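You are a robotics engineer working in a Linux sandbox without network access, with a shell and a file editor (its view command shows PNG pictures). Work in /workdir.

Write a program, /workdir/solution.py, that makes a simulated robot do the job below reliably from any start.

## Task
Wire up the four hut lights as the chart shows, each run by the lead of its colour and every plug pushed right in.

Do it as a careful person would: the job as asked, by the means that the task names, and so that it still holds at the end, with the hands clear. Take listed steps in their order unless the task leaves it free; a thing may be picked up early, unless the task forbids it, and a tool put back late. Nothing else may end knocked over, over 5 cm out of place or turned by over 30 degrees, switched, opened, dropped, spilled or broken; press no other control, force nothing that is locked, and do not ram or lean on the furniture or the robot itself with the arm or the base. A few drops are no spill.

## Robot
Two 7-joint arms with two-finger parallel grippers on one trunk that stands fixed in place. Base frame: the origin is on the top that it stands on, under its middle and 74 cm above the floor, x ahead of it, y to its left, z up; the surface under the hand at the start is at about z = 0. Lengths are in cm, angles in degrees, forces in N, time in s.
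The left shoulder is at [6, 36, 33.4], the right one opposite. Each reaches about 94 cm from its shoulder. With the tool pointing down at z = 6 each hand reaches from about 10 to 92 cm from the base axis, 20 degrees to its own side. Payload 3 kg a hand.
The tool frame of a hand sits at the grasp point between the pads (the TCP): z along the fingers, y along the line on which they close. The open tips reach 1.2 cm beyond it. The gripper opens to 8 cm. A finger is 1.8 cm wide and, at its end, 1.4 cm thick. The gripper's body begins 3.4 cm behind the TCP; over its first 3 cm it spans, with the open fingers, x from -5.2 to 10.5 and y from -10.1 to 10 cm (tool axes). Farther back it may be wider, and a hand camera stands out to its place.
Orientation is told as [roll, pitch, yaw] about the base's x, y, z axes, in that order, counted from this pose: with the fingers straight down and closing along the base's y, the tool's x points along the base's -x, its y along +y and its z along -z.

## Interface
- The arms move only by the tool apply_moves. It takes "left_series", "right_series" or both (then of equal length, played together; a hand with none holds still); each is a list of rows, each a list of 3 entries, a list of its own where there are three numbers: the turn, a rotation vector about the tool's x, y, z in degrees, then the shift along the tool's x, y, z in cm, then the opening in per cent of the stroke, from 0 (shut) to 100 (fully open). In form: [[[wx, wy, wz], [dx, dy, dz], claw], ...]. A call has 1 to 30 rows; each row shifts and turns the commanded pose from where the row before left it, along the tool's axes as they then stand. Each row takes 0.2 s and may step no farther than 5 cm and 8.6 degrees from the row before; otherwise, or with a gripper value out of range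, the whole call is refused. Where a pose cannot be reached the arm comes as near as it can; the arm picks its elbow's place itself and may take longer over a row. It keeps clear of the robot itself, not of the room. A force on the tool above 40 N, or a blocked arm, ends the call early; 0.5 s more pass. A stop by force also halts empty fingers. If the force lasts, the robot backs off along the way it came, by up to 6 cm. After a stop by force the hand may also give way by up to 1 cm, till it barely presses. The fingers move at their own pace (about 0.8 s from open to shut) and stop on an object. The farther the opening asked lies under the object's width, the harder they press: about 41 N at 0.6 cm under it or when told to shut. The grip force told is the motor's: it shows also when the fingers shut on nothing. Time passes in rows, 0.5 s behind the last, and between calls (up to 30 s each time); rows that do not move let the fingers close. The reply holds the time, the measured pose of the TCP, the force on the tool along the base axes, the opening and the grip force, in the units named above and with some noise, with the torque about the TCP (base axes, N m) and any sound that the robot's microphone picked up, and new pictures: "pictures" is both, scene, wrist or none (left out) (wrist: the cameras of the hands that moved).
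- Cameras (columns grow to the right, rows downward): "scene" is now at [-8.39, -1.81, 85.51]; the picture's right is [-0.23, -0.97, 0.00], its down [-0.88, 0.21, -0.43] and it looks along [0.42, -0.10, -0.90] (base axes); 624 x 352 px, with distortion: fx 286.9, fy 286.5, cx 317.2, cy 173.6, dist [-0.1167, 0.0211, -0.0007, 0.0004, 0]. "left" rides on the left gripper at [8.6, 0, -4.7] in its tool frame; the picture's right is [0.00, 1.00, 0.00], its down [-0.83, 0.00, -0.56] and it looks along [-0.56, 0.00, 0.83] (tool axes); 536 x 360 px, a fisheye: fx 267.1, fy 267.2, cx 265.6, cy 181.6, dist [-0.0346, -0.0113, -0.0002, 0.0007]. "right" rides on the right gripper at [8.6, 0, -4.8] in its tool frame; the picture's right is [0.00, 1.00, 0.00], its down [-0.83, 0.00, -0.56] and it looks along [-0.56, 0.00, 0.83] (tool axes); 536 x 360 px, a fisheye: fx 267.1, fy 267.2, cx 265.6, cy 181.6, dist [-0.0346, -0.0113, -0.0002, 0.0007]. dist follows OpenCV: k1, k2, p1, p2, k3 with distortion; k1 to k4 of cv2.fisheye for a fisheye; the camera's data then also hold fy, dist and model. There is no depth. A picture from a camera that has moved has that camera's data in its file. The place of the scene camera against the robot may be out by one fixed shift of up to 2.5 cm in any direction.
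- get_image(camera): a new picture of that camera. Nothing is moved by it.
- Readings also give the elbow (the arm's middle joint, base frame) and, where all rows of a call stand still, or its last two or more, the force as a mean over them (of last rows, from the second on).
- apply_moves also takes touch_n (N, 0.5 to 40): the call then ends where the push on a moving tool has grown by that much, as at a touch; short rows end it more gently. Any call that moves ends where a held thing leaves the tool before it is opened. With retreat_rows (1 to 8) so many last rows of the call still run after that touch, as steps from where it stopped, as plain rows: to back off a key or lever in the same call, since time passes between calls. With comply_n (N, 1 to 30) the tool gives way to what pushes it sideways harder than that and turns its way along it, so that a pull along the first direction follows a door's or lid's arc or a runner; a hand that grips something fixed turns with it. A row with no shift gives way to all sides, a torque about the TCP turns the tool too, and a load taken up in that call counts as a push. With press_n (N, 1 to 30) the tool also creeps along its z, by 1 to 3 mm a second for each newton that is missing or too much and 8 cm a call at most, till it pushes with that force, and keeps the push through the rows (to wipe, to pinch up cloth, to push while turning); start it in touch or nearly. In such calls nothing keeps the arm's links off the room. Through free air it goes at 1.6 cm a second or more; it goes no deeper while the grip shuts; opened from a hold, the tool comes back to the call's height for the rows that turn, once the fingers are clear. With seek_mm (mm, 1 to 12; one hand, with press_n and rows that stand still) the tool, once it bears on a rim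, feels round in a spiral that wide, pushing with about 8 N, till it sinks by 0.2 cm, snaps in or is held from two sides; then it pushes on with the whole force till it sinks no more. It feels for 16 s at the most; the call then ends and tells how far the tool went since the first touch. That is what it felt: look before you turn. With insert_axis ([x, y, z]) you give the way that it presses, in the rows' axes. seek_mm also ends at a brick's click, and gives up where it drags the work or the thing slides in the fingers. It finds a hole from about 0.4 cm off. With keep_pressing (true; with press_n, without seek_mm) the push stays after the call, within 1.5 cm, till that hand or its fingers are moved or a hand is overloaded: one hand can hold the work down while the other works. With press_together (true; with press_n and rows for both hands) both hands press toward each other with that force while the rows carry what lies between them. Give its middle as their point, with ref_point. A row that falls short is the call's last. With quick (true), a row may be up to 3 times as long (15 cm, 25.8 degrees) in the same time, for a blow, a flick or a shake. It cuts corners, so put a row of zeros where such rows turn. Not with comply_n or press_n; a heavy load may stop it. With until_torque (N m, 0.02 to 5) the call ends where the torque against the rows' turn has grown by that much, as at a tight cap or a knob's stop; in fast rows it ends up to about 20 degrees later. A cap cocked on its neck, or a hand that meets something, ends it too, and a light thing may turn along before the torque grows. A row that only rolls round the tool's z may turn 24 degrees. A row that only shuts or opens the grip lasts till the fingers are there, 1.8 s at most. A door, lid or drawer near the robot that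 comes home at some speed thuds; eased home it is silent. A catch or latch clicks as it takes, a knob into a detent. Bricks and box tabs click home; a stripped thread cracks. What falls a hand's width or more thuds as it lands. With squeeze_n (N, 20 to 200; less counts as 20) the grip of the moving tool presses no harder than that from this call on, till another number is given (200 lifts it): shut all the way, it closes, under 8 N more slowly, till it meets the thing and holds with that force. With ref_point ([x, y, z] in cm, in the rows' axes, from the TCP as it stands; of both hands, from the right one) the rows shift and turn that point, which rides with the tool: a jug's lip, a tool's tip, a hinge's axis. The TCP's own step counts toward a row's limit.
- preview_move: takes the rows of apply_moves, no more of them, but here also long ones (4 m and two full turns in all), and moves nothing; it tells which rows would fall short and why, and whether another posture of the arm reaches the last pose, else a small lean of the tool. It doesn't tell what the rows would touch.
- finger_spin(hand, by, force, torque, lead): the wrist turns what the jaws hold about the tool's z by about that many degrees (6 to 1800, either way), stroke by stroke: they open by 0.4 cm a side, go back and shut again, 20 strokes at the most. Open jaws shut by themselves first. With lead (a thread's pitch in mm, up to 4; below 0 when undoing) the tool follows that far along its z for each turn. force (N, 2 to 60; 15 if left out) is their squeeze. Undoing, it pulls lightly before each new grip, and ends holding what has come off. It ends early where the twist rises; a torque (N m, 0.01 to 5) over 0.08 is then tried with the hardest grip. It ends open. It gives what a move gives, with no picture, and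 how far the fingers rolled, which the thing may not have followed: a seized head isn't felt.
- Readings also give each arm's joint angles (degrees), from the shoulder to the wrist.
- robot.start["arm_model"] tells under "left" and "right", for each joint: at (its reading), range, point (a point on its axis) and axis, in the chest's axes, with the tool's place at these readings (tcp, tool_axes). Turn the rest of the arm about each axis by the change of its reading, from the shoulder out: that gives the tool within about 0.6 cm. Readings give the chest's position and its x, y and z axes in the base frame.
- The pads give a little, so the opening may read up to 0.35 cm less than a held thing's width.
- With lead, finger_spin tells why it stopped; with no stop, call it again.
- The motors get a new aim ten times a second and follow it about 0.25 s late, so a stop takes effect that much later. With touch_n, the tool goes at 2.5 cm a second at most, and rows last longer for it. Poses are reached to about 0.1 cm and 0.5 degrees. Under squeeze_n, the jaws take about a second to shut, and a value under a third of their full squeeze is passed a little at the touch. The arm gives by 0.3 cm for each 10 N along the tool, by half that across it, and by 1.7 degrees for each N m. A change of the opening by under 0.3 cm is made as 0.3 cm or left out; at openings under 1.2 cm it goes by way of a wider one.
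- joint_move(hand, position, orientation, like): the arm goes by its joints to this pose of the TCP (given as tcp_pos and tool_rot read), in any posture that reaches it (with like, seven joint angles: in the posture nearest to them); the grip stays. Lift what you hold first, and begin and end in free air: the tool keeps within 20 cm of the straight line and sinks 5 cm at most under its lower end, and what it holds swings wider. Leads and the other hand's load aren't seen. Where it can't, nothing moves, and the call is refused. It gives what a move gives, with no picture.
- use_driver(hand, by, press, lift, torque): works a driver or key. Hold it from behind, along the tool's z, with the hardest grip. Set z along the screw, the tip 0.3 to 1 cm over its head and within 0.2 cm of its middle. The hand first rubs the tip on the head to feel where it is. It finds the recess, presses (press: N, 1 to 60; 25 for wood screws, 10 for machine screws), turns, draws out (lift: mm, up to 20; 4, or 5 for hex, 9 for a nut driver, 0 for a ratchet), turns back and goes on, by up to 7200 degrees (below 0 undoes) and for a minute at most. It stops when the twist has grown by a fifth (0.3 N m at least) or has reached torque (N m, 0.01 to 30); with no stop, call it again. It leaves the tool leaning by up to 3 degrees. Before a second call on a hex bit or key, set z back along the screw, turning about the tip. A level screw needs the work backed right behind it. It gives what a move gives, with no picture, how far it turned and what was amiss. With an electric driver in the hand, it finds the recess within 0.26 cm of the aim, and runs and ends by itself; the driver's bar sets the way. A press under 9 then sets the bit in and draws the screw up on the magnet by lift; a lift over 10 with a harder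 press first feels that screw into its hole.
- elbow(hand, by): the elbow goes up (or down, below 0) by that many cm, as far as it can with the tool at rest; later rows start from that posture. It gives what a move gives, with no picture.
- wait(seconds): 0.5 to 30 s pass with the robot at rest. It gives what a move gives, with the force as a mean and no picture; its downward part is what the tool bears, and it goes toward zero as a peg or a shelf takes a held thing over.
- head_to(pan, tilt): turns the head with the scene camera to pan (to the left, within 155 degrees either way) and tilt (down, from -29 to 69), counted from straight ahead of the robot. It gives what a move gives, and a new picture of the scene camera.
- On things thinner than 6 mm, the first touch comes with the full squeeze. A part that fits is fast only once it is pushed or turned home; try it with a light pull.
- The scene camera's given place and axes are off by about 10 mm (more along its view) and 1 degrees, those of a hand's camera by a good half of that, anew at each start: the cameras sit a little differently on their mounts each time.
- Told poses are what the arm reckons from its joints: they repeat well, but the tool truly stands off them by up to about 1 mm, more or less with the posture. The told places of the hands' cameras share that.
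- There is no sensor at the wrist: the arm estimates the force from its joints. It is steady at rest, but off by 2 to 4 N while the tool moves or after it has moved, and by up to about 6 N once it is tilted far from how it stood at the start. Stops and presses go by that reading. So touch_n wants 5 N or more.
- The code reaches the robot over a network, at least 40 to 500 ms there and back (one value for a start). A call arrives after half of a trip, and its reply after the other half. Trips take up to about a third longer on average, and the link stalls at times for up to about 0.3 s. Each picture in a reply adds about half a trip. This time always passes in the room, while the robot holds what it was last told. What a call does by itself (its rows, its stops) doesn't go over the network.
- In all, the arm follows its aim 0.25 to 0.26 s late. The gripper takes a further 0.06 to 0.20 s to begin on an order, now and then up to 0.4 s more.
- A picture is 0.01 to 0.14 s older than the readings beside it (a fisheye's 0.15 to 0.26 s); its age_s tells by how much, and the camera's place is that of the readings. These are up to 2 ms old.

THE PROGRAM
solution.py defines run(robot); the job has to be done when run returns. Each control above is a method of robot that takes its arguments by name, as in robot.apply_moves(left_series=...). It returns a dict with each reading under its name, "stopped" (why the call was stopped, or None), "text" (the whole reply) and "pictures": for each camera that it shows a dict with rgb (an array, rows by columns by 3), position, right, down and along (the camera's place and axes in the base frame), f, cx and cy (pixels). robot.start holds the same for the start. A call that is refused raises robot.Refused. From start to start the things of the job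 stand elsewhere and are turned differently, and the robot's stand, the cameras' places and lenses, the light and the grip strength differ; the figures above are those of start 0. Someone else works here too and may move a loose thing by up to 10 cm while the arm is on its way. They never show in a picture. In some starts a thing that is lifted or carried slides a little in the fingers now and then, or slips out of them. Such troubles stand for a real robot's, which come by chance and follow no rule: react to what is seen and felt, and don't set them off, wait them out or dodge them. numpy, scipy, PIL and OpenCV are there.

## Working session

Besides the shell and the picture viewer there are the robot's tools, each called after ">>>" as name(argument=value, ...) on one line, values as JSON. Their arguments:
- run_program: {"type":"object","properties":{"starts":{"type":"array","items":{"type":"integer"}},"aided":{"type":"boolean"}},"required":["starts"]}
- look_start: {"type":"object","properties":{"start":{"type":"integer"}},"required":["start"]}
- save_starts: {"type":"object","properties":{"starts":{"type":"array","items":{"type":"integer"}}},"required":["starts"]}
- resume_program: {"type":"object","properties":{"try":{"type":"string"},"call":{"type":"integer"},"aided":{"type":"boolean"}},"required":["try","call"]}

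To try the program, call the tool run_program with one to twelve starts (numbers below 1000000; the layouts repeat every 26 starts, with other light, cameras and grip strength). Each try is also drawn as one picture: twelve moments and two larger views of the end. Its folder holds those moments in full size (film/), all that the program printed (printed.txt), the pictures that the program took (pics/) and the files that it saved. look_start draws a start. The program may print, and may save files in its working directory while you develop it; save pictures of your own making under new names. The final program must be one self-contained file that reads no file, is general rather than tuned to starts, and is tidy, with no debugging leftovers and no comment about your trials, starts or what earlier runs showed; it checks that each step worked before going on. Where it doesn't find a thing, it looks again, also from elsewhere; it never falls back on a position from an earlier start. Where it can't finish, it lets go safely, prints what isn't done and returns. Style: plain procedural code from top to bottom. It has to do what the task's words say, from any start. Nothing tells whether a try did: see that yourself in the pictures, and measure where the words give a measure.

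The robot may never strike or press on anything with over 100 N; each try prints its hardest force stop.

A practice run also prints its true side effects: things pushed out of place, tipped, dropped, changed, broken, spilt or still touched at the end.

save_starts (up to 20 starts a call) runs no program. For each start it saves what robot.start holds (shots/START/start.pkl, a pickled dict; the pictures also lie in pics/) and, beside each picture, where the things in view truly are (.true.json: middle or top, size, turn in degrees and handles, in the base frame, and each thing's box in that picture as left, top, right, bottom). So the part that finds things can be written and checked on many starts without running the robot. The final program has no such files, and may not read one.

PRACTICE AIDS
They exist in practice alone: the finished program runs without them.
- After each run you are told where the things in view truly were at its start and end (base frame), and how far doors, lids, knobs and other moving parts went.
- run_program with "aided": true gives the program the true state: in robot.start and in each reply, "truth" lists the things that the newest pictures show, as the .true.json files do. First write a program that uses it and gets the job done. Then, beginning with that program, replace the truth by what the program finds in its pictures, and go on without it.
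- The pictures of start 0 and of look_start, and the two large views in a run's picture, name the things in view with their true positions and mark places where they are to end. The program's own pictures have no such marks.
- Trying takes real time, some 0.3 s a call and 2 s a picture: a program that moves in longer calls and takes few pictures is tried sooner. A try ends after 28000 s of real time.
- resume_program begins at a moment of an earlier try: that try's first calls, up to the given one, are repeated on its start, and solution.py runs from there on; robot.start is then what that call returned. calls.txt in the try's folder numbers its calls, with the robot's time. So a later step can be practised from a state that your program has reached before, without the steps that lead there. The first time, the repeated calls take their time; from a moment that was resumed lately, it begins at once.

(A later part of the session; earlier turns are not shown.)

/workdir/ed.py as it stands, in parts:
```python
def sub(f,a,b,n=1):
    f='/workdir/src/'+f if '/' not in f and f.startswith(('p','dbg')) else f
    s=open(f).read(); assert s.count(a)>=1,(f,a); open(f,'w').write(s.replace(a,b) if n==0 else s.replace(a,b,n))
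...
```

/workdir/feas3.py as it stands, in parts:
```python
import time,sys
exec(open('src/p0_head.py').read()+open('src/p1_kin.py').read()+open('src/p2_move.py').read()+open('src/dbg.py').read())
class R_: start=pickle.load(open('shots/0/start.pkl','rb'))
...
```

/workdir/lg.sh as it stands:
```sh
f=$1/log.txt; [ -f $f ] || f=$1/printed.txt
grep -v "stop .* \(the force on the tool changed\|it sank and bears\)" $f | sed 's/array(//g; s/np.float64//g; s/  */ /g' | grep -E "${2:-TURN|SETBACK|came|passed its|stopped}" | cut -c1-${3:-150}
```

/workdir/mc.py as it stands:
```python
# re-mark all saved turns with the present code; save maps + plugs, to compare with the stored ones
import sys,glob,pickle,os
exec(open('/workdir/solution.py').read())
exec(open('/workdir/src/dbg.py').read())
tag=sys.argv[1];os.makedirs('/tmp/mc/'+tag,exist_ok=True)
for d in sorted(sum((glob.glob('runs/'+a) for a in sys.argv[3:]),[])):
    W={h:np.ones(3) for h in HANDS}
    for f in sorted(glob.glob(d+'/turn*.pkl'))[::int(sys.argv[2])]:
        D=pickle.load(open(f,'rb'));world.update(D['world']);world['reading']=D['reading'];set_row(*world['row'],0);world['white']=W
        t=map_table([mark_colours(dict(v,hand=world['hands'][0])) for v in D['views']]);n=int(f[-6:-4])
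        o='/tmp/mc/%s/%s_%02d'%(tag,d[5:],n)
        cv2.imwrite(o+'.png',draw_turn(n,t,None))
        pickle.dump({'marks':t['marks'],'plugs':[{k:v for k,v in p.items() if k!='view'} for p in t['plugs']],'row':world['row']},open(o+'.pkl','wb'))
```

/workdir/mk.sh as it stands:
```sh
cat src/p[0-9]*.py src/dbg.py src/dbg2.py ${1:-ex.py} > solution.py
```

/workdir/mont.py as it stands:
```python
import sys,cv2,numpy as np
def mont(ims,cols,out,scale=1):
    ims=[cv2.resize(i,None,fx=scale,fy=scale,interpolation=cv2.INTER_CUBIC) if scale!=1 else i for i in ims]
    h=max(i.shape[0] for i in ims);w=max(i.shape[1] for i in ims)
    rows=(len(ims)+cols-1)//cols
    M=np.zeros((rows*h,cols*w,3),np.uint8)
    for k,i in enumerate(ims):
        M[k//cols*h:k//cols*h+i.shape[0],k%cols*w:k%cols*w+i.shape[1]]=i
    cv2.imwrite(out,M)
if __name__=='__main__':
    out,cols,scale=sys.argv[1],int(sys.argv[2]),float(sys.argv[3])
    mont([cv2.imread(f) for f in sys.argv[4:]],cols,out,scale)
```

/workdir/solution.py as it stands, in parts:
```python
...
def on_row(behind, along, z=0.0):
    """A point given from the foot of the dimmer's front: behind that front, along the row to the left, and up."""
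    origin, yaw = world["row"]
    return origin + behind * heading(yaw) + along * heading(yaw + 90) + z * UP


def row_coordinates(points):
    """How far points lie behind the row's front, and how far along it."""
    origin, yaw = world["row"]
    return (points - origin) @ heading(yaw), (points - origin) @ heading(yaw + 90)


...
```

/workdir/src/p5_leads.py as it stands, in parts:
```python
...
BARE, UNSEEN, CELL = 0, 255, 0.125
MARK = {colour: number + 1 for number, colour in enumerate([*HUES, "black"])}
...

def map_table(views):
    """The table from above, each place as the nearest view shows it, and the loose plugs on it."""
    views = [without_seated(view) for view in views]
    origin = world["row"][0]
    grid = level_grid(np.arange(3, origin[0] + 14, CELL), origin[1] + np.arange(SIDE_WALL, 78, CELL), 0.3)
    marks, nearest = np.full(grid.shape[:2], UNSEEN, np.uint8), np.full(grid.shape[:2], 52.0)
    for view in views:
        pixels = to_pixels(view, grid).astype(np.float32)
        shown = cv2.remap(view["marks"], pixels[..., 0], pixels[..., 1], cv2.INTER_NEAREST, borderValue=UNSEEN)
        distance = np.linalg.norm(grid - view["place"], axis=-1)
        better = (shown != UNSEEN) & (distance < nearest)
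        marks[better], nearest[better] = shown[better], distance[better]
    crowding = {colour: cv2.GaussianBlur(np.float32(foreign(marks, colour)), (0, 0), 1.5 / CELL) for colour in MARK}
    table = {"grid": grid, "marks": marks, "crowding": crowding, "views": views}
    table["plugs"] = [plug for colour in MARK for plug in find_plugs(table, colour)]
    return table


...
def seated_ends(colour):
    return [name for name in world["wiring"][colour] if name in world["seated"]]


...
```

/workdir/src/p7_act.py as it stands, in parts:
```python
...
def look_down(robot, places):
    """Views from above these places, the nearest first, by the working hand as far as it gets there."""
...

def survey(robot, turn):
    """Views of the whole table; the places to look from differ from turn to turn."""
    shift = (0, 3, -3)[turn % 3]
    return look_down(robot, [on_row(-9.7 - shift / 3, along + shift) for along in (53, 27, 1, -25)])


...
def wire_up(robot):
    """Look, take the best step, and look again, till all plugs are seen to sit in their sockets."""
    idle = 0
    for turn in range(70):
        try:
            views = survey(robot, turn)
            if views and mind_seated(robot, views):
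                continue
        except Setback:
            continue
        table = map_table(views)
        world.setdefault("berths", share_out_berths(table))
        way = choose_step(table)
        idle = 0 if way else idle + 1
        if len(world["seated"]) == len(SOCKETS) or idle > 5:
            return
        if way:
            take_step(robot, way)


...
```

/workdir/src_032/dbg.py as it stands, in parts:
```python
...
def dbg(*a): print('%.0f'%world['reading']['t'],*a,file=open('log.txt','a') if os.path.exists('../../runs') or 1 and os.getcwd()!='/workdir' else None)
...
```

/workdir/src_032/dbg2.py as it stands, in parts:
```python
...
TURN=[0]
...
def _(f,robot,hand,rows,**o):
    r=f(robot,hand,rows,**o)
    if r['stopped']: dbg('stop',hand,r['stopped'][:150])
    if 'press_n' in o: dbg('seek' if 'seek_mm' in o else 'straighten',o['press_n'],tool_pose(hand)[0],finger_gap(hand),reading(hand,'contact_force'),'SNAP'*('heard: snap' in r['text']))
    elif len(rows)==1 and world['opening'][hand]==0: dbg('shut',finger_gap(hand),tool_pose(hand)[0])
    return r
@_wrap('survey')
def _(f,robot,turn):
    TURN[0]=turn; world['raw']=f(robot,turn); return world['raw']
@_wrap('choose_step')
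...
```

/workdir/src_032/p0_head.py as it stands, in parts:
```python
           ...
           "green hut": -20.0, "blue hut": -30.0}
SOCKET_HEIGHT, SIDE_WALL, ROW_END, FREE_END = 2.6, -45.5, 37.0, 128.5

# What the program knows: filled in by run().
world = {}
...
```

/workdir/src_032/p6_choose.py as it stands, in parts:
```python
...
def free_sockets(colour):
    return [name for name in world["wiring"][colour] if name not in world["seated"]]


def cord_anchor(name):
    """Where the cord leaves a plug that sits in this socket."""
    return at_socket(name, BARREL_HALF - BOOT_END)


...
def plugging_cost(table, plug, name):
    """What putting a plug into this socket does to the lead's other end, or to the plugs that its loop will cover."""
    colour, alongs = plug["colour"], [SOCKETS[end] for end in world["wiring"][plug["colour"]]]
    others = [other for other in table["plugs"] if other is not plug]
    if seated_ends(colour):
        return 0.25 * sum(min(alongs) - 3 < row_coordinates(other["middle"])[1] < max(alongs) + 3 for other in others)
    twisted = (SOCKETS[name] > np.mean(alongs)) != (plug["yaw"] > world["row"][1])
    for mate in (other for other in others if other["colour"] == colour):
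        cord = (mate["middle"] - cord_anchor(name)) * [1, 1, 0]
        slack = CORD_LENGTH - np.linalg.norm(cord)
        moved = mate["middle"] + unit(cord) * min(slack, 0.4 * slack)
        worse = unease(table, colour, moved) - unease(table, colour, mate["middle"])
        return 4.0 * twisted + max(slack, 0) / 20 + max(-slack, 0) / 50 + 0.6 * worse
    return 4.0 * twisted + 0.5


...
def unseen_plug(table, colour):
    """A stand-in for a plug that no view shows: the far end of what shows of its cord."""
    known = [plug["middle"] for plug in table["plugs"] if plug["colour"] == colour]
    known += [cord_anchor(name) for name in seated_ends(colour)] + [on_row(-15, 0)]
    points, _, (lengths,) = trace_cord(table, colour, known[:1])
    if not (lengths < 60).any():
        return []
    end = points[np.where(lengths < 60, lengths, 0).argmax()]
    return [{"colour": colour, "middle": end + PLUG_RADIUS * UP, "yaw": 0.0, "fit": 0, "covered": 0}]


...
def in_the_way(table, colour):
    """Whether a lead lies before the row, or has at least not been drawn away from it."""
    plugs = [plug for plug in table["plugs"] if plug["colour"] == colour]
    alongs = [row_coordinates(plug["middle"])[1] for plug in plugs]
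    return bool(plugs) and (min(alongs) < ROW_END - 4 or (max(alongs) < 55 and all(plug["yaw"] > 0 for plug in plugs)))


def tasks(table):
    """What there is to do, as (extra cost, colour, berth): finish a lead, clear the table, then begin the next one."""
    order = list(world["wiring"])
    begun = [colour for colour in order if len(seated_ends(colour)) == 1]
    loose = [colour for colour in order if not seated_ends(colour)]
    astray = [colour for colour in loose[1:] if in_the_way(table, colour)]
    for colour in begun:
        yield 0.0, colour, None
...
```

```bash
cd /workdir && cat > /tmp/e.py <<'E'
from ed import sub
sub('p0_head.py','''SOCKET_HEIGHT, SIDE_WALL, ROW_END, FREE_END = 2.6, -45.5, 37.0, 128.5
''','''SOCKET_HEIGHT, ROW_END = 2.6, 37.0

# The table, measured in the same way: its right end, the end of the part that is worked on, and of its free part.
SIDE_WALL, NEAR_END, FREE_END = -45.5, 78.0, 128.5
''')
sub('p5_leads.py','''def map_table(views):
    """The table from above, each place as the nearest view shows it, and the loose plugs on it."""''','''def map_table(views, end):
    """The table from above up to this end, each place as the nearest view shows it, and the loose plugs on it."""''')
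sub('p5_leads.py','np.arange(SIDE_WALL, 78, CELL)','np.arange(SIDE_WALL, end, CELL)')
sub('p6_choose.py','''    """Whether a lead lies before the row, or has at least not been drawn away from it."""
    plugs = [plug for plug in table["plugs"] if plug["colour"] == colour]
    alongs = [row_coordinates(plug["middle"])[1] for plug in plugs]
    return bool(plugs) and (min(alongs) < ROW_END - 4 or (max(alongs) < 55 and all(plug["yaw"] > 0 for plug in plugs)))
''','''    """Whether a lead lies before the row, or has at least not been drawn away from it."""
    plugs = plugs_of(table, colour)
    if not plugs or (row_coordinates(table["grid"][table["marks"] == MARK[colour]])[1] > NEAR_END - 3).sum() > 10:
        return False
    alongs = [row_coordinates(plug["middle"])[1] for plug in plugs]
    return min(alongs) < ROW_END - 4 or (max(alongs) < 55 and all(plug["yaw"] > 0 for plug in plugs))


def due_lead_missing(table):
    """Whether no plug shows of the lead that is to be wired next."""
    unfinished = [colour for colour in world["wiring"] if free_sockets(colour)]
    return bool(unfinished) and not plugs_of(table, max(unfinished, key=seated_count))
'''.replace('seated_count','lambda colour: len(seated_ends(colour))'))
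sub('p6_choose.py','''def cord_anchor(name):''','''def plugs_of(table, colour):
    return [plug for plug in table["plugs"] if plug["colour"] == colour]


def cord_anchor(name):''')
sub('p6_choose.py','''    known = [plug["middle"] for plug in table["plugs"] if plug["colour"] == colour]
''','''    known = [plug["middle"] for plug in plugs_of(table, colour)]
''')
sub('p6_choose.py','''    plugs = [plug for plug in table["plugs"] if plug["colour"] == colour]
    ideas =''','''    plugs = plugs_of(table, colour)
    ideas =''')
sub('p6_choose.py','''        return 4.0 * twisted + max(slack, 0) / 20 + max(-slack, 0) / 50 + 0.6 * worse
''','''        overtaken = max(row_coordinates(plug["middle"])[1] - max(row_coordinates(mate["middle"])[1], NEAR_END), 0)
        return 4.0 * twisted + max(slack, 0) / 20 + max(-slack, 0) / 50 + 0.6 * worse + overtaken / 5
''')
sub('p7_act.py','''def survey(robot, turn):
    """Views of the whole table; the places to look from differ from turn to turn."""
    shift = (0, 3, -3)[turn % 3]
    return look_down(robot, [on_row(-9.7 - shift / 3, along + shift) for along in (53, 27, 1, -25)])
''','''def survey(robot, turn, behind, alongs):
    """Views of a stretch of the table; the places to look from differ a little from turn to turn."""
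    shift = (0, 3, -3)[turn % 3]
    return look_down(robot, [on_row(behind - shift / 3, along + shift) for along in alongs])
''')
sub('p7_act.py','''            views = survey(robot, turn)
''','''            views = survey(robot, turn, -9.7, (53, 27, 1, -25))
''')
sub('p7_act.py','''        table = map_table(views)
''','''        table = map_table(views, NEAR_END)
        if idle or due_lead_missing(table):
            table = map_table(views + survey(robot, turn, -4, (78, 104)), FREE_END)
''')
sub('dbg2.py','''def _(f,robot,turn):
    TURN[0]=turn; world['raw']=f(robot,turn); return world['raw']''','''def _(f,robot,turn,behind,alongs):
    TURN[0]=turn; V=f(robot,turn,behind,alongs); world['raw']=V if len(alongs)==4 else world['raw']+V
    if len(alongs)==2: dbg('WIDE',len(V))
    return V''')
E
PYTHONPATH=. python /tmp/e.py && sed -i 's/for v in D\[.views.\]\]);n=/for v in D["views"]],78);n=/' mc.py && grep -n "map_table" *.py | grep -v "good_\|final_\|old_sol\|solution" | cut -c1-100; cat ex.py; cat > ex_lost.py <<'E'
# experiment: send berthed leads out of view on purpose
_itw=in_the_way;SENT={}
def in_the_way(table,colour):
    if colour in ('blue','red') and not world['seated'] and len(plugs_of(table,colour))==1 and not _itw(table,colour) and SENT.setdefault(colour,TURN[0])>=TURN[0]-1: return True
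    return _itw(table,colour)
E
sh mk.sh ex_lost.py; python lint.py solution.py | grep -v shadows | head
```

```text
allturns.py:12:        table=S.map_table(D['views'])
ex_bench.py:77:        table = map_table(views)
ld.py:7:    return D,map_table([mark_colours(v) for v in D['views']] if remark else D['views'])
mc.py:10:        t=map_table([mark_colours(dict(v,hand=world['hands'][0])) for v in D["views"]],78);
mc_old.py:10:        t=map_table([mark_colours(dict(v,hand=world['hands'][0])) for v in D['views']])
pl.py:9:    table=map_table([mark_colours(v) for v in D['views']])
rb.py:20:        t=map_table([mark_colours(v) for v in group]);group=[]
t5.py:17:        t=time.time();T=map_table([mark_colours(v) for h,n,v in W if h==hand and n[:3]=='to
t8.py:14:    T=map_table([mark_colours(v) for h,n,v in W if n[:3]=='top'])
unused top {'_', 'slim', 'snap', 'st', 'run'}
snap unused {'name'}
no doc: ['unit', 'heading', 'yaw_of', 'wrap', 'tool_places', 'reading', 'joints', 'finger_gap', 'tool_pose', 'to_pixels', 'to_rays', 'level_grid', 'at_socket', 'marks_in', 'on_map', 'marks_on', 'plug_block', 'seated_ends', 'free_sockets', 'plugs_of', 'seated_block', 'run', 'dbg', 'dump', 'snap', 'st', 'slim', 'say_way', 'save_turn', 'draw_turn', '_wrap', '_', '_', '_', '_', '_', '_', '_init', 'in_the_way']
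```

>>> run_program(starts=[52006,52003])

```text
start 52006: the program ran to its end; ended at 1219 s after 756 calls; force stops 2, the hardest at 40 N; side effects: none; picture: runs/034_start52006/film.png
truly, at the start (base frame, cm): black lead middle [27.8, -18.6, 0.3]; black plug middle [28.2, 8.0, 0.7], turned -2.0 degrees; black plug middle [27.4, -45.2, 0.7], turned 180.0 degrees; yellow lead middle [34.5, -23.7, 0.3]; yellow plug middle [35.4, 2.2, 0.7], turned -168.0 degrees; yellow plug middle [32.2, -49.6, 0.7], turned 4.0 degrees; blue lead middle [33.6, -10.5, 0.3]; blue plug middle [32.1, 16.1, 0.7], turned -176.0 degrees; blue plug middle [35.1, -37.0, 0.7], turned 3.0 degrees; red lead middle [22.7, -6.5, 0.3]; red plug middle [22.5, 20.2, 0.7], turned -7.0 degrees; red plug middle [23.0, -33.1, 0.7], turned -9.0 degrees; green lead middle [20.4, -21.1, 0.3]; green plug middle [18.8, 5.5, 0.7], turned -2.0 degrees; green plug middle [22.1, -47.7, 0.7], turned -170.0 degrees; wiring chart middle [61.1, -11.7, 13.3], turned -92.0 degrees
truly, at the end (base frame, cm): black lead middle [24.5, -0.6, 0.9]; black plug middle [38.1, 2.0, 2.6], turned 82.0 degrees; black plug middle [38.1, -5.5, 2.6], turned -90.0 degrees; yellow lead middle [25.5, 3.7, 1.1]; yellow plug middle [38.1, 11.0, 2.6], turned 90.0 degrees; yellow plug middle [38.1, -9.5, 2.5], turned 90.0 degrees; blue lead middle [29.8, -26.0, 2.6]; blue plug middle [38.1, -43.5, 2.6], turned -92.0 degrees; blue plug middle [38.1, -13.5, 2.6], turned 93.0 degrees; red lead middle [28.7, 2.3, 1.7]; red plug middle [38.0, 20.0, 2.5], turned 91.0 degrees; red plug middle [38.1, -17.5, 2.6], turned 91.0 degrees; green lead middle [24.7, -30.3, 0.8]; green plug middle [38.1, -21.5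, 2.6], turned 66.0 degrees; green plug middle [38.1, -33.5, 2.6], turned 94.0 degrees
All ten plugs are pushed right in.

start 52003: the program ran to its end; ended at 1449 s after 870 calls; force stops 0; side effects: none; picture: runs/034_start52003/film.png
truly, at the start (base frame, cm): black lead middle [29.5, -13.7, 0.7]; black plug middle [26.2, 12.5, 0.7], turned -174.0 degrees; black plug middle [28.4, -39.9, 0.7], turned -7.0 degrees; yellow lead middle [30.5, -18.1, 0.3]; yellow plug middle [32.2, 7.6, 0.7], turned 8.0 degrees; yellow plug middle [25.7, -43.7, 0.7], turned -178.0 degrees; blue lead middle [37.3, -14.8, 0.3]; blue plug middle [37.2, 11.8, 0.7], turned -18.0 degrees; blue plug middle [37.3, -41.4, 0.7], turned -47.0 degrees; red lead middle [25.1, 2.2, 0.3]; red plug middle [25.3, 28.9, 0.7], turned -10.0 degrees; red plug middle [25.0, -24.4, 0.7], turned -10.0 degrees; green lead middle [29.7, -10.2, 0.3]; green plug middle [28.6, 16.4, 0.7], turned 1.0 degrees; green plug middle [30.1, -36.8, 0.7], turned 179.0 degrees; wiring chart middle [59.1, -5.9, 13.3], turned -88.0 degrees
truly, at the end (base frame, cm): black lead middle [24.6, -0.7, 0.9]; black plug middle [38.1, 2.0, 2.6], turned 88.0 degrees; black plug middle [38.1, -5.5, 2.6], turned 85.0 degrees; yellow lead middle [24.8, 1.2, 0.9]; yellow plug middle [38.1, 11.0, 2.6], turned 91.0 degrees; yellow plug middle [38.1, -9.5, 2.6], turned -96.0 degrees; blue lead middle [26.1, -28.6, 1.0]; blue plug middle [38.1, -13.5, 2.5], turned -166.0 degrees; blue plug middle [38.1, -43.5, 2.6], turned -86.0 degrees; red lead middle [28.4, 0.5, 1.5]; red plug middle [38.1, 20.1, 2.5], turned -90.0 degrees; red plug middle [38.1, -17.5, 2.7], turned -90.0 degrees; green lead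 middle [24.4, -27.8, 0.8]; green plug middle [38.1, -21.5, 2.6], turned 91.0 degrees; green plug middle [38.1, -33.5, 2.6], turned 90.0 degrees
All ten plugs are pushed right in.
```

```bash
cd /workdir && for s in 52006 52003; do echo == $s; sh lg.sh runs/034_start$s "TURN|SETBACK|press again|WIDE|stop " 130; done; python - <<'E'
import cv2,glob
from mont import mont
ims=[]
for s in (52006,52003):
    for f in sorted(glob.glob(f'runs/034_start{s}/turn*.png')):
        i=cv2.imread(f)
        if i.shape[1]>1100: ims.append(i)
print(len(ims))
if ims: mont(ims[:8],2,'v/a.png',0.6)
E
```

```text
== 52006
94 TURN 0 black [28.2 8.1] 89 left tow plug [28.2 8.1] to [40.6 89.5] turn -180 tilt -12 tips 0.33 cost 2.48 cpu 1.7
141 TURN 1 red [22.5 20.2] 91 left tow plug [22.5 20.2] to [ 33.6 101.5] turn 40 tilt 30 tips 0.33 cost 3.29 cpu 5.9
198 TURN 2 red [32.5 48.7] -91 left tow plug [32.5 48.7] to [ 33.6 101.5] turn 0 tilt 30 tips 0.33 cost 3.02 cpu 2.1
248 TURN 3 yellow [35.5 2.2] 99 left tow plug [35.5 2.2] to [47.6 95.5] turn -90 tilt 8 tips 0.33 cost 3.95 cpu 1.8
264 stop left stopped in row 1 (left hand): the force on the tool passed its limit at 40 N (the readings are from after the stop);
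299 TURN 4 blue [38.8 33. ] 93 left tow plug [38.8 33. ] to [22.6 83.6] turn -180 tilt 8 tips 0.33 cost 3.00 cpu 1.2
348 TURN 5 blue [31.7 31.6] -79 left tow plug [31.7 31.6] to [22.6 83.6] turn 0 tilt 8 tips 0.33 cost 3.99 cpu 2.1
395 TURN 6 green [18.9 5.5] 91 right tow plug [18.9 5.5] to [29.5 31.5] turn 160 tilt 8 tips 0.33 cost 1.72 cpu 2.0
449 TURN 7 green [ 21.3 -20.4] -99 left tow plug [ 21.3 -20.4] to [ 27.5 -22.5] turn 0 tilt 8 tips 0.33 cost 1.60 cpu 0.7
492 TURN 8 green [ 27.5 -22.3] -98 left green hut turn 0 tilt 30 tips 0.12 cost 1.83 cpu 1.2
536 TURN 9 green [28.6 13.2] 84 left 4 turn -20 tilt 12 tips 0.12 cost 1.50 cpu 1.6
598 WIDE 2
598 TURN 10 blue [20.5 83. ] 160 left tow plug [20.5 83. ] to [25.5 -7.5] turn -180 tilt 8 tips 0.33 cost -11.01 cpu 6.3
654 TURN 11 blue [24.2 -7.5] -130 left blue hut turn 0 tilt 30 tips 0.12 cost 2.29 cpu 2.5
688 stop left stopped in row 3 (left hand): the force on the tool passed its limit at 40 N (the readings are from after the stop);
704 TURN 12 blue [24.9 -1.8] 88 right 2 turn 0 tilt 12 tips 0.12 cost 1.15 cpu 2.5
758 TURN 13 black [34. 37.] -108 left IN turn 0 tilt 30 tips 0.12 cost 1.91 cpu 2.1
822 TURN 14 black [29.3 40.5] 78 right cells turn 0 tilt 12 tips 0.12 cost 1.41 cpu 1.9
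888 TURN 15 yellow [42.4 45.4] -85 left 1 turn 0 tilt 12 tips 0.12 cost 1.44 cpu 2.6
950 TURN 16 yellow [30.9 36.8] 108 left yellow hut turn 0 tilt 30 tips 0.12 cost 1.22 cpu 1.4
1013 WIDE 2
1013 TURN 17 red [ 33.8 101.5] 92 left tow plug [ 33.8 101.5] to [27.5 10.5] turn -180 tilt -12 tips 0.33 cost -17.24 cpu 2.1
1065 TURN 18 red [28.2 10.2] 83 left tow plug [28.2 10.2] to [ 27.5 -10.5] turn 0 tilt 8 tips 0.33 cost 1.10 cpu 0.8
1113 TURN 19 red [27.7 31.2] 83 right red hut turn 0 tilt 30 tips 0.12 cost 2.94 cpu 1.3
1162 TURN 20 red [ 27.4 -11.5] 97 right 3 turn 0 tilt 12 tips 0.12 cost 1.06 cpu 1.5
== 52003
98 TURN 0 yellow [32.2 7.6] 97 left tow plug [32.2 7.6] to [47.5 95.5] turn 140 tilt -12 tips 0.33 cost 2.64 cpu 2.2
149 TURN 1 black [32.3 21.4] 90 left tow plug [32.3 21.4] to [40.5 89.5] turn -160 tilt 30 tips 0.33 cost 2.86 cpu 1.8
205 TURN 2 red [25.3 28.7] 88 left tow plug [25.3 28.7] to [ 33.5 101.5] turn 20 tilt 8 tips 0.33 cost 3.82 cpu 2.3
257 TURN 3 red [32.3 48.4] -91 left tow plug [32.3 48.4] to [ 33.5 101.5] turn 0 tilt 30 tips 0.33 cost 2.83 cpu 2.0
310 TURN 4 blue [37.3 11.8] 87 right tow plug [37.3 11.8] to [27.5 25.5] turn -90 tilt 30 tips 0.33 cost 9.06 cpu 2.6
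366 TURN 5 blue [27.7 26. ] 121 left tow plug [27.7 26. ] to [22.5 83.5] turn -180 tilt 8 tips 0.33 cost 4.50 cpu 1.5
422 TURN 6 blue [33.7 32.3] -88 left tow plug [33.7 32.3] to [22.5 83.5] turn -40 tilt 30 tips 0.33 cost 4.47 cpu 2.9
446 SETBACK the fingers did not get it
465 TURN 7 blue [32.7 32.1] -120 left tow plug [32.7 32.1] to [22.5 83.5] turn -20 tilt 30 tips 0.33 cost 5.66 cpu 2.3
488 stop left stopped in row 2 (left hand): the held thing left the tool; the commanded pose is now the measured one
488 SETBACK it did not come up
506 TURN 8 green [ 32.1 -15.1] -90 left tow plug [ 32.1 -15.1] to [ 27.4 -19.5] turn 40 tilt 30 tips 0.33 cost 0.04 cpu 0.9
553 TURN 9 green [ 27.5 -20. ] -90 left tow plug [ 27.5 -20. ] to [ 21.4 -16.5] turn 0 tilt 8 tips 0.33 cost 2.04 cpu 0.6
593 TURN 10 green [ 21.2 -16.4] -93 left tow plug [ 21.2 -16.4] to [ 27.4 -16.5] turn 0 tilt 8 tips 0.33 cost 2.20 cpu 0.5
629 TURN 11 green [ 27.5 -16.5] -102 left tow plug [ 27.5 -16.5] to [ 29.4 -22.5] turn 0 tilt 8 tips 0.33 cost 2.45 cpu 0.8
671 TURN 12 green [35.8 28.3] 69 right tow plug [35.8 28.3] to [27.5 25.5] turn -160 tilt 8 tips 0.33 cost 1.11 cpu 0.8
728 TURN 13 green [ 28.9 -26.5] -102 left green hut turn 20 tilt 30 tips 0.12 cost 1.48 cpu 1.2
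782 TURN 14 green [27. 13.] 79 right 4 turn 0 tilt 12 tips 0.12 cost 1.33 cpu 1.6
841 TURN 15 blue [27.4 32.7] -138 left blue hut turn 20 tilt 30 tips 0.12 cost 3.68 cpu 2.9
909 TURN 16 blue [21.8 2. ] 90 right 2 turn 0 tilt 12 tips 0.12 cost 1.51 cpu 3.9
968 TURN 17 black [37.3 38.4] -116 left IN turn 0 tilt 12 tips 0.12 cost 1.64 cpu 2.0
1027 TURN 18 black [30.2 40.8] 78 right cells turn 0 tilt 12 tips 0.12 cost 1.32 cpu 2.0
1086 TURN 19 yellow [37.1 43.7] -98 left 1 turn 0 tilt 12 tips 0.12 cost 1.53 cpu 2.1
1144 TURN 20 yellow [29.4 36.3] 73 right yellow hut turn 0 tilt 30 tips 0.12 cost 1.97 cpu 1.3
1207 SETBACK the right arm found no way
1226 WIDE 2
1226 TURN 21 red [ 33.8 101. ] 91 left tow plug [ 33.8 101. ] to [ 19.5 -10.5] turn -180 tilt 8 tips 0.33 cost -17.37 cpu 7.7
1284 TURN 22 red [ 18.8 -10.6] 90 left tow plug [ 18.8 -10.6] to [ 27.4 -28.5] turn -180 tilt 8 tips 0.33 cost 2.33 cpu 1.4
1323 TURN 23 red [22.7 14.6] 99 left red hut turn 0 tilt 30 tips 0.12 cost 0.72 cpu 0.9
1384 TURN 24 red [ 25.8 -22.2] -179 left 3 turn 0 tilt 12 tips 0.33 cost 1.05 cpu 1.4
3
```

View /workdir/v/a.png

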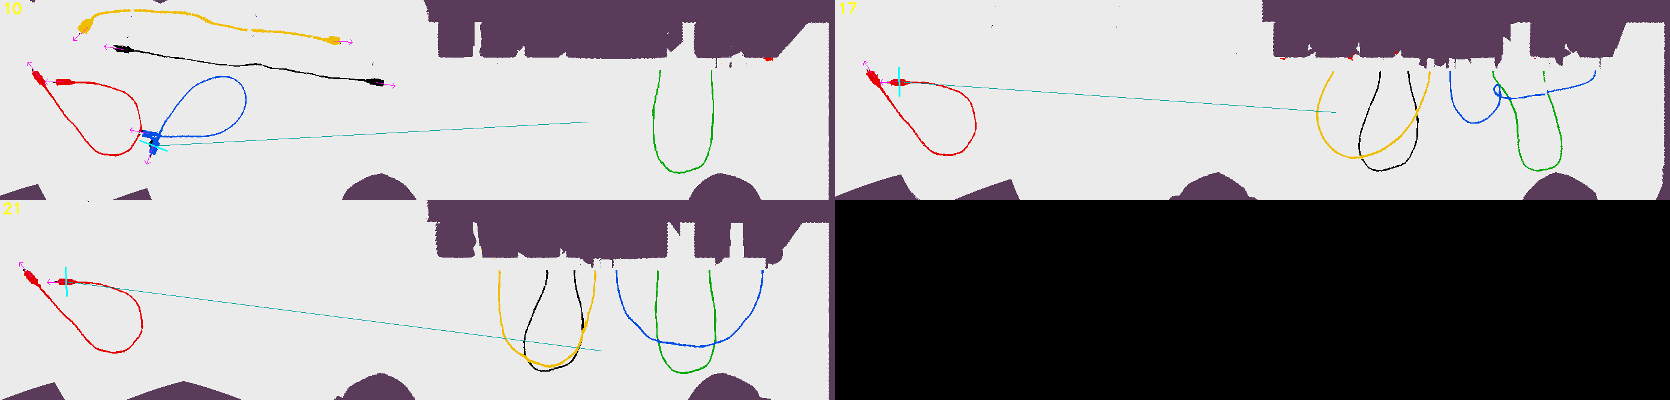

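```bash
cd /workdir && for d in runs/03[034]_* runs/031_*; do f=$d/log.txt; [ -f $f ] && grep -B4 -A2 "passed its" $f | grep -v "force on the tool changed" | sed 's/  */ /g' | cut -c1-150 | sed "s#^#${d:5} #"; done
```

```text
030_start265 718 SETBACK the right arm found no way
030_start265 739 TURN 12 blue [27.5 -7.5] -77 left tow cord [26. -0.] to [ 27.5 -25.5] turn -3 tilt 8 tips -0.05 cost 2.42 cpu 1.5
030_start265 749 refused it found no way there; nothing moved right [ 27. -19. 21. 97. 2. 70. 31.] [ 0. -60. 0. 110. 0. 60. 0.] [ 2.3 65.8 4.6 15.5 26.7 15.9 15. ]
030_start265 750 refused it found no way there; nothing moved right [ 13. -40. 10. 104. 1. 65. 15.] [ 0. -60. 0. 110. 0. 60. 0.] [ 3.3 75.7 7.6 18.6 26.7 37.2 15. 
030_start265 771 stop left stopped in row 1 (left hand): the force on the tool passed its limit at 40 N (the readings are from after the stop); the commanded pose 
030_start265 771 shut 0.96 short 0.11 [25.86 0.05 1.37] [ 1. 3.4 -0.5]
030_start265 771 SETBACK the fingers did not get it
030_start265 --
030_start265 1368 stop left stopped in row 3 (left hand): it sank and bears again, or is held from two sides; the commanded pose is now the measured one
030_start265 1368 seek 3 [0.62 0.01 0.48] 1.22 [-3.2 4.4 -1.3] ['uch: [1.67, 0.11, 0.5]']
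030_start265 1371 straighten -4 0 False [ 0.61 -0.13 0.41] [-17. 10.3 14.1]
030_start265 1374 straighten -4 0 False [ 0.63 -0.2 0.18] [-15.8 6.7 21. ]
030_start265 1376 stop left stopped in row 4 (left hand): the force on the tool passed its limit at 40 N (the readings are from after the stop); the commanded pose
030_start265 1376 straighten 0 0.2 False [ 0.63 -0.27 -0.15] [0. 2.5 0.9]
030_start265 1385 stop left stopped in row 3 (left hand): the force on the tool passed its limit at 40 N (the readings are from after the stop); the commanded pose
030_start265 1385 seek 3 [ 0.58 -0.22 0.2 ] 0.0 [-1.1 3.1 -2.1] ['ouch: [0.0, -0.3, 0.2]']
030_start265 1387 SETBACK it did not go in
030_start273 222 shut 0.2 short 0.14 [34.29 -2. 1.43] [ 2.3 -1.3 1. ]
030_start273 250 no carry
030_start273 250 TURN 3 yellow [38.3 3.3] 77 left tow cord [ 36. -10.1] to [47.4 76.8] turn 56 tilt -12 tips -0.05 cost 4.34 cpu 3.2
030_start273 270 stop left stopped in row 1 (left hand): the force on the tool passed its limit at 40 N (the readings are from after the stop); the commanded pose 
030_start273 270 shut 0.2 short 0.13 [35.63 -9.84 1.44] [ 0.1 -0.9 1.2]
030_start273 273 SETBACK it did not come up
033_start52002 217 TURN 2 blue [38. 28.2] 84 left tow plug [38. 28.2] to [22.2 83.5] turn -180 tilt 8 tips 0.33 cost 3.28 cpu 1.6
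033_start52002 229 hover fit (array([-0. , 0.02, -0. ]), 0.0)
033_start52002 236 shut 1.2 [38.09 28.4 1.64]
033_start52002 269 TURN 3 red [32.7 37.3] 88 left tow cord [33.7 28.3] to [40.1 92.4] turn -172 tilt 8 tips -0.05 cost 4.06 cpu 1.4
033_start52002 290 stop left stopped in row 1 (left hand): the force on the tool passed its limit at 40 N (the readings are from after the stop); the commanded pose 
033_start52002 290 shut 0.21 [33.64 28.38 1.33]
033_start52002 322 TURN 4 green [33.2 20.6] 83 right tow plug [33.2 20.6] to [27.4 22.5] turn -40 tilt 30 tips 0.33 cost 0.88 cpu 1.7
033_start52006 233 shut 1.21 [31.24 11.6 1.76]
033_start52006 266 TURN 3 yellow [35.6 2.1] 102 left tow plug [35.6 2.1] to [47.7 95.5] turn -90 tilt 8 tips 0.33 cost 3.91 cpu 1.8
033_start52006 275 hover fit (array([ 0.05, 0.12, -0. ]), 0.0)
033_start52006 282 shut 3.13 [35.58 2.04 2.4 ]
033_start52006 283 stop left stopped in row 2 (left hand): the force on the tool passed its limit at 40 N (the readings are from after the stop); the commanded pose 
033_start52006 283 SETBACK it did not come up
033_start52006 303 TURN 4 blue [34.2 17. ] 88 left tow cord [33.5 6.7] to [22.7 73.2] turn -38 tilt 8 tips -0.05 cost 5.11 cpu 1.8
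034_start52006 213 hover fit (array([ 0. , -0.02, -0. ]), 0.0)
034_start52006 219 shut 1.2 [32.53 49.37 1.82]
034_start52006 248 TURN 3 yellow [35.5 2.2] 99 left tow plug [35.5 2.2] to [47.6 95.5] turn -90 tilt 8 tips 0.33 cost 3.95 cpu 1.8
034_start52006 258 hover fit (array([ 0.02, 0.03, -0. ]), 0.0)
034_start52006 264 stop left stopped in row 1 (left hand): the force on the tool passed its limit at 40 N (the readings are from after the stop); the commanded pose 
034_start52006 264 shut 2.5 [35.4 2.13 1.74]
034_start52006 299 TURN 4 blue [38.8 33. ] 93 left tow plug [38.8 33. ] to [22.6 83.6] turn -180 tilt 8 tips 0.33 cost 3.00 cpu 1.2
034_start52006 --
034_start52006 618 shut 1.2 [20.4 82.99 1.69]
034_start52006 654 TURN 11 blue [24.2 -7.5] -130 left blue hut turn 0 tilt 30 tips 0.12 cost 2.29 cpu 2.5
034_start52006 664 hover fit (array([-0.02, 0. , -0. ]), 0.0)
034_start52006 670 shut 1.21 [24.6 -6.95 1.56]
034_start52006 688 stop left stopped in row 3 (left hand): the force on the tool passed its limit at 40 N (the readings are from after the stop); the commanded pose 
034_start52006 688 seek 20 [ 37.42 -43.32 3.33] 1.23 [0.3 0.9 2.6] SNAP
034_start52006 704 TURN 12 blue [24.9 -1.8] 88 right 2 turn 0 tilt 12 tips 0.12 cost 1.15 cpu 2.5
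```

>>> save_starts(starts=[60001,60002,60003,60004,60005,60006,60007,60008,60009,60010,60011,60012,60013,60014,60015,60016,60017,60018,60019,60020])

```text
shots/60001: start.pkl, pics/000_scene.true.json, pics/000_right.true.json, pics/000_left.true.json
shots/60002: start.pkl, pics/000_scene.true.json, pics/000_right.true.json, pics/000_left.true.json
shots/60003: start.pkl, pics/000_scene.true.json, pics/000_right.true.json, pics/000_left.true.json
shots/60004: start.pkl, pics/000_scene.true.json, pics/000_right.true.json, pics/000_left.true.json
shots/60005: start.pkl, pics/000_scene.true.json, pics/000_right.true.json, pics/000_left.true.json
shots/60006: start.pkl, pics/000_scene.true.json, pics/000_right.true.json, pics/000_left.true.json
shots/60007: start.pkl, pics/000_scene.true.json, pics/000_right.true.json, pics/000_left.true.json
shots/60008: start.pkl, pics/000_scene.true.json, pics/000_right.true.json, pics/000_left.true.json
shots/60009: start.pkl, pics/000_scene.true.json, pics/000_right.true.json, pics/000_left.true.json
shots/60010: start.pkl, pics/000_scene.true.json, pics/000_right.true.json, pics/000_left.true.json
shots/60011: start.pkl, pics/000_scene.true.json, pics/000_right.true.json, pics/000_left.true.json
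shots/60012: start.pkl, pics/000_scene.true.json, pics/000_right.true.json, pics/000_left.true.json
shots/60013: start.pkl, pics/000_scene.true.json, pics/000_right.true.json, pics/000_left.true.json
shots/60014: start.pkl, pics/000_scene.true.json, pics/000_right.true.json, pics/000_left.true.json
shots/60015: start.pkl, pics/000_scene.true.json, pics/000_right.true.json, pics/000_left.true.json
shots/60016: start.pkl, pics/000_scene.true.json, pics/000_right.true.json, pics/000_left.true.json
shots/60017: start.pkl, pics/000_scene.true.json, pics/000_right.true.json, pics/000_left.true.json
shots/60018: start.pkl, pics/000_scene.true.json, pics/000_right.true.json, pics/000_left.true.json
shots/60019: start.pkl, pics/000_scene.true.json, pics/000_right.true.json, pics/000_left.true.json
shots/60020: start.pkl, pics/000_scene.true.json, pics/000_right.true.json, pics/000_left.true.json
```

```bash
cd /workdir; ls shots | wc -l; ls shots/60001 shots/60001/pics; df -h /workdir | tail -1; du -sh runs
```

```text
90
shots/60001:
pics
start.pkl

shots/60001/pics:
000_left.json
000_left.png
000_left.true.json
000_right.json
000_right.png
000_right.true.json
000_scene.json
000_scene.png
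000_scene.true.json
/dev/vda        252G  8.6G   73G  11% /
6.2G	runs
```

>>> save_starts(starts=[60021,60022,60023,60024,60025,60026,60027,60028,60029,60030,60031,60032,60033,60034,60035,60036,60037,60038,60039,60040])

```text
shots/60021: start.pkl, pics/000_scene.true.json, pics/000_right.true.json, pics/000_left.true.json
shots/60022: start.pkl, pics/000_scene.true.json, pics/000_right.true.json, pics/000_left.true.json
shots/60023: start.pkl, pics/000_scene.true.json, pics/000_right.true.json, pics/000_left.true.json
shots/60024: start.pkl, pics/000_scene.true.json, pics/000_right.true.json, pics/000_left.true.json
shots/60025: start.pkl, pics/000_scene.true.json, pics/000_right.true.json, pics/000_left.true.json
shots/60026: start.pkl, pics/000_scene.true.json, pics/000_right.true.json, pics/000_left.true.json
shots/60027: start.pkl, pics/000_scene.true.json, pics/000_right.true.json, pics/000_left.true.json
shots/60028: start.pkl, pics/000_scene.true.json, pics/000_right.true.json, pics/000_left.true.json
shots/60029: start.pkl, pics/000_scene.true.json, pics/000_right.true.json, pics/000_left.true.json
shots/60030: start.pkl, pics/000_scene.true.json, pics/000_right.true.json, pics/000_left.true.json
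shots/60031: start.pkl, pics/000_scene.true.json, pics/000_right.true.json, pics/000_left.true.json
shots/60032: start.pkl, pics/000_scene.true.json, pics/000_right.true.json, pics/000_left.true.json
shots/60033: start.pkl, pics/000_scene.true.json, pics/000_right.true.json, pics/000_left.true.json
shots/60034: start.pkl, pics/000_scene.true.json, pics/000_right.true.json, pics/000_left.true.json
shots/60035: start.pkl, pics/000_scene.true.json, pics/000_right.true.json, pics/000_left.true.json
shots/60036: start.pkl, pics/000_scene.true.json, pics/000_right.true.json, pics/000_left.true.json
shots/60037: start.pkl, pics/000_scene.true.json, pics/000_right.true.json, pics/000_left.true.json
shots/60038: start.pkl, pics/000_scene.true.json, pics/000_right.true.json, pics/000_left.true.json
shots/60039: start.pkl, pics/000_scene.true.json, pics/000_right.true.json, pics/000_left.true.json
shots/60040: start.pkl, pics/000_scene.true.json, pics/000_right.true.json, pics/000_left.true.json
```

>>> save_starts(starts=[60041,60042,60043,60044,60045,60046,60047,60048,60049,60050,60051,60052,60053,60054,60055,60056,60057,60058,60059,60060])

```text
shots/60041: start.pkl, pics/000_scene.true.json, pics/000_right.true.json, pics/000_left.true.json
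shots/60042: start.pkl, pics/000_scene.true.json, pics/000_right.true.json, pics/000_left.true.json
shots/60043: start.pkl, pics/000_scene.true.json, pics/000_right.true.json, pics/000_left.true.json
shots/60044: start.pkl, pics/000_scene.true.json, pics/000_right.true.json, pics/000_left.true.json
shots/60045: start.pkl, pics/000_scene.true.json, pics/000_right.true.json, pics/000_left.true.json
shots/60046: start.pkl, pics/000_scene.true.json, pics/000_right.true.json, pics/000_left.true.json
shots/60047: start.pkl, pics/000_scene.true.json, pics/000_right.true.json, pics/000_left.true.json
shots/60048: start.pkl, pics/000_scene.true.json, pics/000_right.true.json, pics/000_left.true.json
shots/60049: start.pkl, pics/000_scene.true.json, pics/000_right.true.json, pics/000_left.true.json
shots/60050: start.pkl, pics/000_scene.true.json, pics/000_right.true.json, pics/000_left.true.json
shots/60051: start.pkl, pics/000_scene.true.json, pics/000_right.true.json, pics/000_left.true.json
shots/60052: start.pkl, pics/000_scene.true.json, pics/000_right.true.json, pics/000_left.true.json
shots/60053: start.pkl, pics/000_scene.true.json, pics/000_right.true.json, pics/000_left.true.json
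shots/60054: start.pkl, pics/000_scene.true.json, pics/000_right.true.json, pics/000_left.true.json
shots/60055: start.pkl, pics/000_scene.true.json, pics/000_right.true.json, pics/000_left.true.json
shots/60056: start.pkl, pics/000_scene.true.json, pics/000_right.true.json, pics/000_left.true.json
shots/60057: start.pkl, pics/000_scene.true.json, pics/000_right.true.json, pics/000_left.true.json
shots/60058: start.pkl, pics/000_scene.true.json, pics/000_right.true.json, pics/000_left.true.json
shots/60059: start.pkl, pics/000_scene.true.json, pics/000_right.true.json, pics/000_left.true.json
shots/60060: start.pkl, pics/000_scene.true.json, pics/000_right.true.json, pics/000_left.true.json
```

>>> save_starts(starts=[60061,60062,60063,60064,60065,60066,60067,60068,60069,60070,60071,60072,60073,60074,60075,60076,60077,60078,60079,60080])

```text
shots/60061: start.pkl, pics/000_scene.true.json, pics/000_right.true.json, pics/000_left.true.json
shots/60062: start.pkl, pics/000_scene.true.json, pics/000_right.true.json, pics/000_left.true.json
shots/60063: start.pkl, pics/000_scene.true.json, pics/000_right.true.json, pics/000_left.true.json
shots/60064: start.pkl, pics/000_scene.true.json, pics/000_right.true.json, pics/000_left.true.json
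shots/60065: start.pkl, pics/000_scene.true.json, pics/000_right.true.json, pics/000_left.true.json
shots/60066: start.pkl, pics/000_scene.true.json, pics/000_right.true.json, pics/000_left.true.json
shots/60067: start.pkl, pics/000_scene.true.json, pics/000_right.true.json, pics/000_left.true.json
shots/60068: start.pkl, pics/000_scene.true.json, pics/000_right.true.json, pics/000_left.true.json
shots/60069: start.pkl, pics/000_scene.true.json, pics/000_right.true.json, pics/000_left.true.json
shots/60070: start.pkl, pics/000_scene.true.json, pics/000_right.true.json, pics/000_left.true.json
shots/60071: start.pkl, pics/000_scene.true.json, pics/000_right.true.json, pics/000_left.true.json
shots/60072: start.pkl, pics/000_scene.true.json, pics/000_right.true.json, pics/000_left.true.json
shots/60073: start.pkl, pics/000_scene.true.json, pics/000_right.true.json, pics/000_left.true.json
shots/60074: start.pkl, pics/000_scene.true.json, pics/000_right.true.json, pics/000_left.true.json
shots/60075: start.pkl, pics/000_scene.true.json, pics/000_right.true.json, pics/000_left.true.json
shots/60076: start.pkl, pics/000_scene.true.json, pics/000_right.true.json, pics/000_left.true.json
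shots/60077: start.pkl, pics/000_scene.true.json, pics/000_right.true.json, pics/000_left.true.json
shots/60078: start.pkl, pics/000_scene.true.json, pics/000_right.true.json, pics/000_left.true.json
shots/60079: start.pkl, pics/000_scene.true.json, pics/000_right.true.json, pics/000_left.true.json
shots/60080: start.pkl, pics/000_scene.true.json, pics/000_right.true.json, pics/000_left.true.json
```

```bash
cd /workdir && cat > ex_cam.py <<'E'
import glob,cv2,numpy as np
R=[]
for d in sorted(glob.glob('shots/600*'))+sorted(glob.glob('runs/032_*')):
    row=[]
    for c in ('left','right','scene'):
        i=cv2.imread(d+f'/pics/000_{c}.png')[...,::-1].astype(np.float32)
        h,w,_=i.shape;p=i[20:h-130,90:w-90] if c!='scene' else i
        g=p.mean(-1);m=np.percentile(g,75);ok=(p.max(-1)<245)&(g>80);ch=np.median(p[ok]/p[ok].max(-1,keepdims=True),0)
        n=1.48*np.median(abs(g-cv2.GaussianBlur(g,(0,0),1.5)));e=np.hypot(cv2.Sobel(g,5,1,0),cv2.Sobel(g,5,0,1));e2=np.hypot(*[cv2.Sobel(cv2.GaussianBlur(g,(0,0),1.5),5,*k) for k in((1,0),(0,1))])
        t=e2>np.percentile(e2,99)
        row+=[m,ch[1],ch[2],n,e[t].mean()/e2[t].mean()]
    R.append((int(d.split('/')[1].split('start')[-1]),row))
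A=np.array([r for _,r in R]);S=np.array([s for s,_ in R])
for k,name in enumerate([c+' '+q for c in ('L','R','S') for q in ('bright','g','b','noise','sharp')]):
    o=np.argsort(A[:,k]);print(name,'low',[(int(S[i]),round(float(A[i,k]),2)) for i in o[:4]],'med %.2f'%np.median(A[:,k]),'high',[(int(S[i]),round(float(A[i,k]),2)) for i in o[-5:]])
E
python ex_cam.py
```

```text
L bright low [(52009, 151.67), (60080, 153.67), (60065, 156.67), (52004, 157.0)] med 176.17 high [(60045, 195.33), (52003, 196.0), (60074, 196.67), (60001, 208.33), (52006, 244.67)]
L g low [(60014, 0.82), (52004, 0.82), (60059, 0.83), (60007, 0.83)] med 0.86 high [(60043, 0.9), (60037, 0.9), (60050, 0.9), (60029, 0.91), (60049, 0.92)]
L b low [(60069, 0.62), (52006, 0.63), (52004, 0.63), (60003, 0.64)] med 0.68 high [(60043, 0.73), (60015, 0.74), (60050, 0.74), (60029, 0.75), (60049, 0.76)]
L noise low [(60065, 0.72), (60070, 0.72), (60017, 0.84), (60053, 0.95)] med 1.97 high [(52003, 3.03), (60061, 3.17), (60021, 3.27), (60035, 3.57), (60047, 3.98)]
L sharp low [(60062, 1.5), (60058, 1.54), (60014, 1.54), (60055, 1.56)] med 1.83 high [(60052, 2.07), (60011, 2.07), (60035, 2.11), (60041, 2.17), (60021, 2.31)]
R bright low [(52004, 142.0), (52014, 144.0), (60079, 144.67), (60046, 150.67)] med 176.33 high [(60041, 197.0), (60049, 198.0), (60045, 198.33), (52017, 198.67), (60014, 204.33)]
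R g low [(60041, 0.81), (60050, 0.82), (60023, 0.82), (60015, 0.82)] med 0.86 high [(60055, 0.89), (60077, 0.91), (60063, 0.91), (52018, 0.91), (60047, 1.0)]
R b low [(60041, 0.58), (60079, 0.61), (60042, 0.61), (60050, 0.62)] med 0.66 high [(60055, 0.71), (60077, 0.72), (60063, 0.73), (52018, 0.75), (60047, 0.86)]
R noise low [(60059, 0.75), (52006, 0.8), (60071, 0.86), (60074, 0.86)] med 1.48 high [(60078, 2.55), (60003, 2.55), (60038, 2.55), (60039, 2.61), (60044, 2.7)]
R sharp low [(60034, 1.5), (60022, 1.54), (60009, 1.55), (52000, 1.58)] med 1.83 high [(60012, 2.1), (60072, 2.11), (60053, 2.14), (60017, 2.19), (60026, 2.27)]
S bright low [(60004, 163.67), (60005, 165.67), (60035, 166.33), (60014, 167.67)] med 182.67 high [(60055, 204.67), (52025, 204.67), (60059, 211.33), (60007, 212.33), (60010, 217.0)]
S g low [(52021, 0.8), (60034, 0.83), (60010, 0.83), (60046, 0.83)] med 0.86 high [(60063, 0.91), (60033, 0.91), (60044, 0.93), (60054, 0.94), (60070, 0.97)]
S b low [(52021, 0.58), (60010, 0.61), (60046, 0.62), (60034, 0.63)] med 0.67 high [(60069, 0.73), (60063, 0.73), (60044, 0.74), (60054, 0.77), (60070, 0.8)]
S noise low [(60058, 0.86), (60031, 0.89), (60076, 0.9), (60057, 0.91)] med 1.55 high [(60002, 2.6), (60051, 2.65), (52018, 2.65), (60008, 2.78), (60041, 2.89)]
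S sharp low [(60039, 1.62), (60011, 1.64), (60062, 1.65), (52000, 1.65)] med 1.77 high [(60018, 1.94), (52003, 1.98), (60002, 2.0), (52021, 2.01), (60055, 2.04)]
```

```bash
cd /workdir && sh mk.sh && python -c "exec(open('solution.py').read())"
```

```text
(no output)
```

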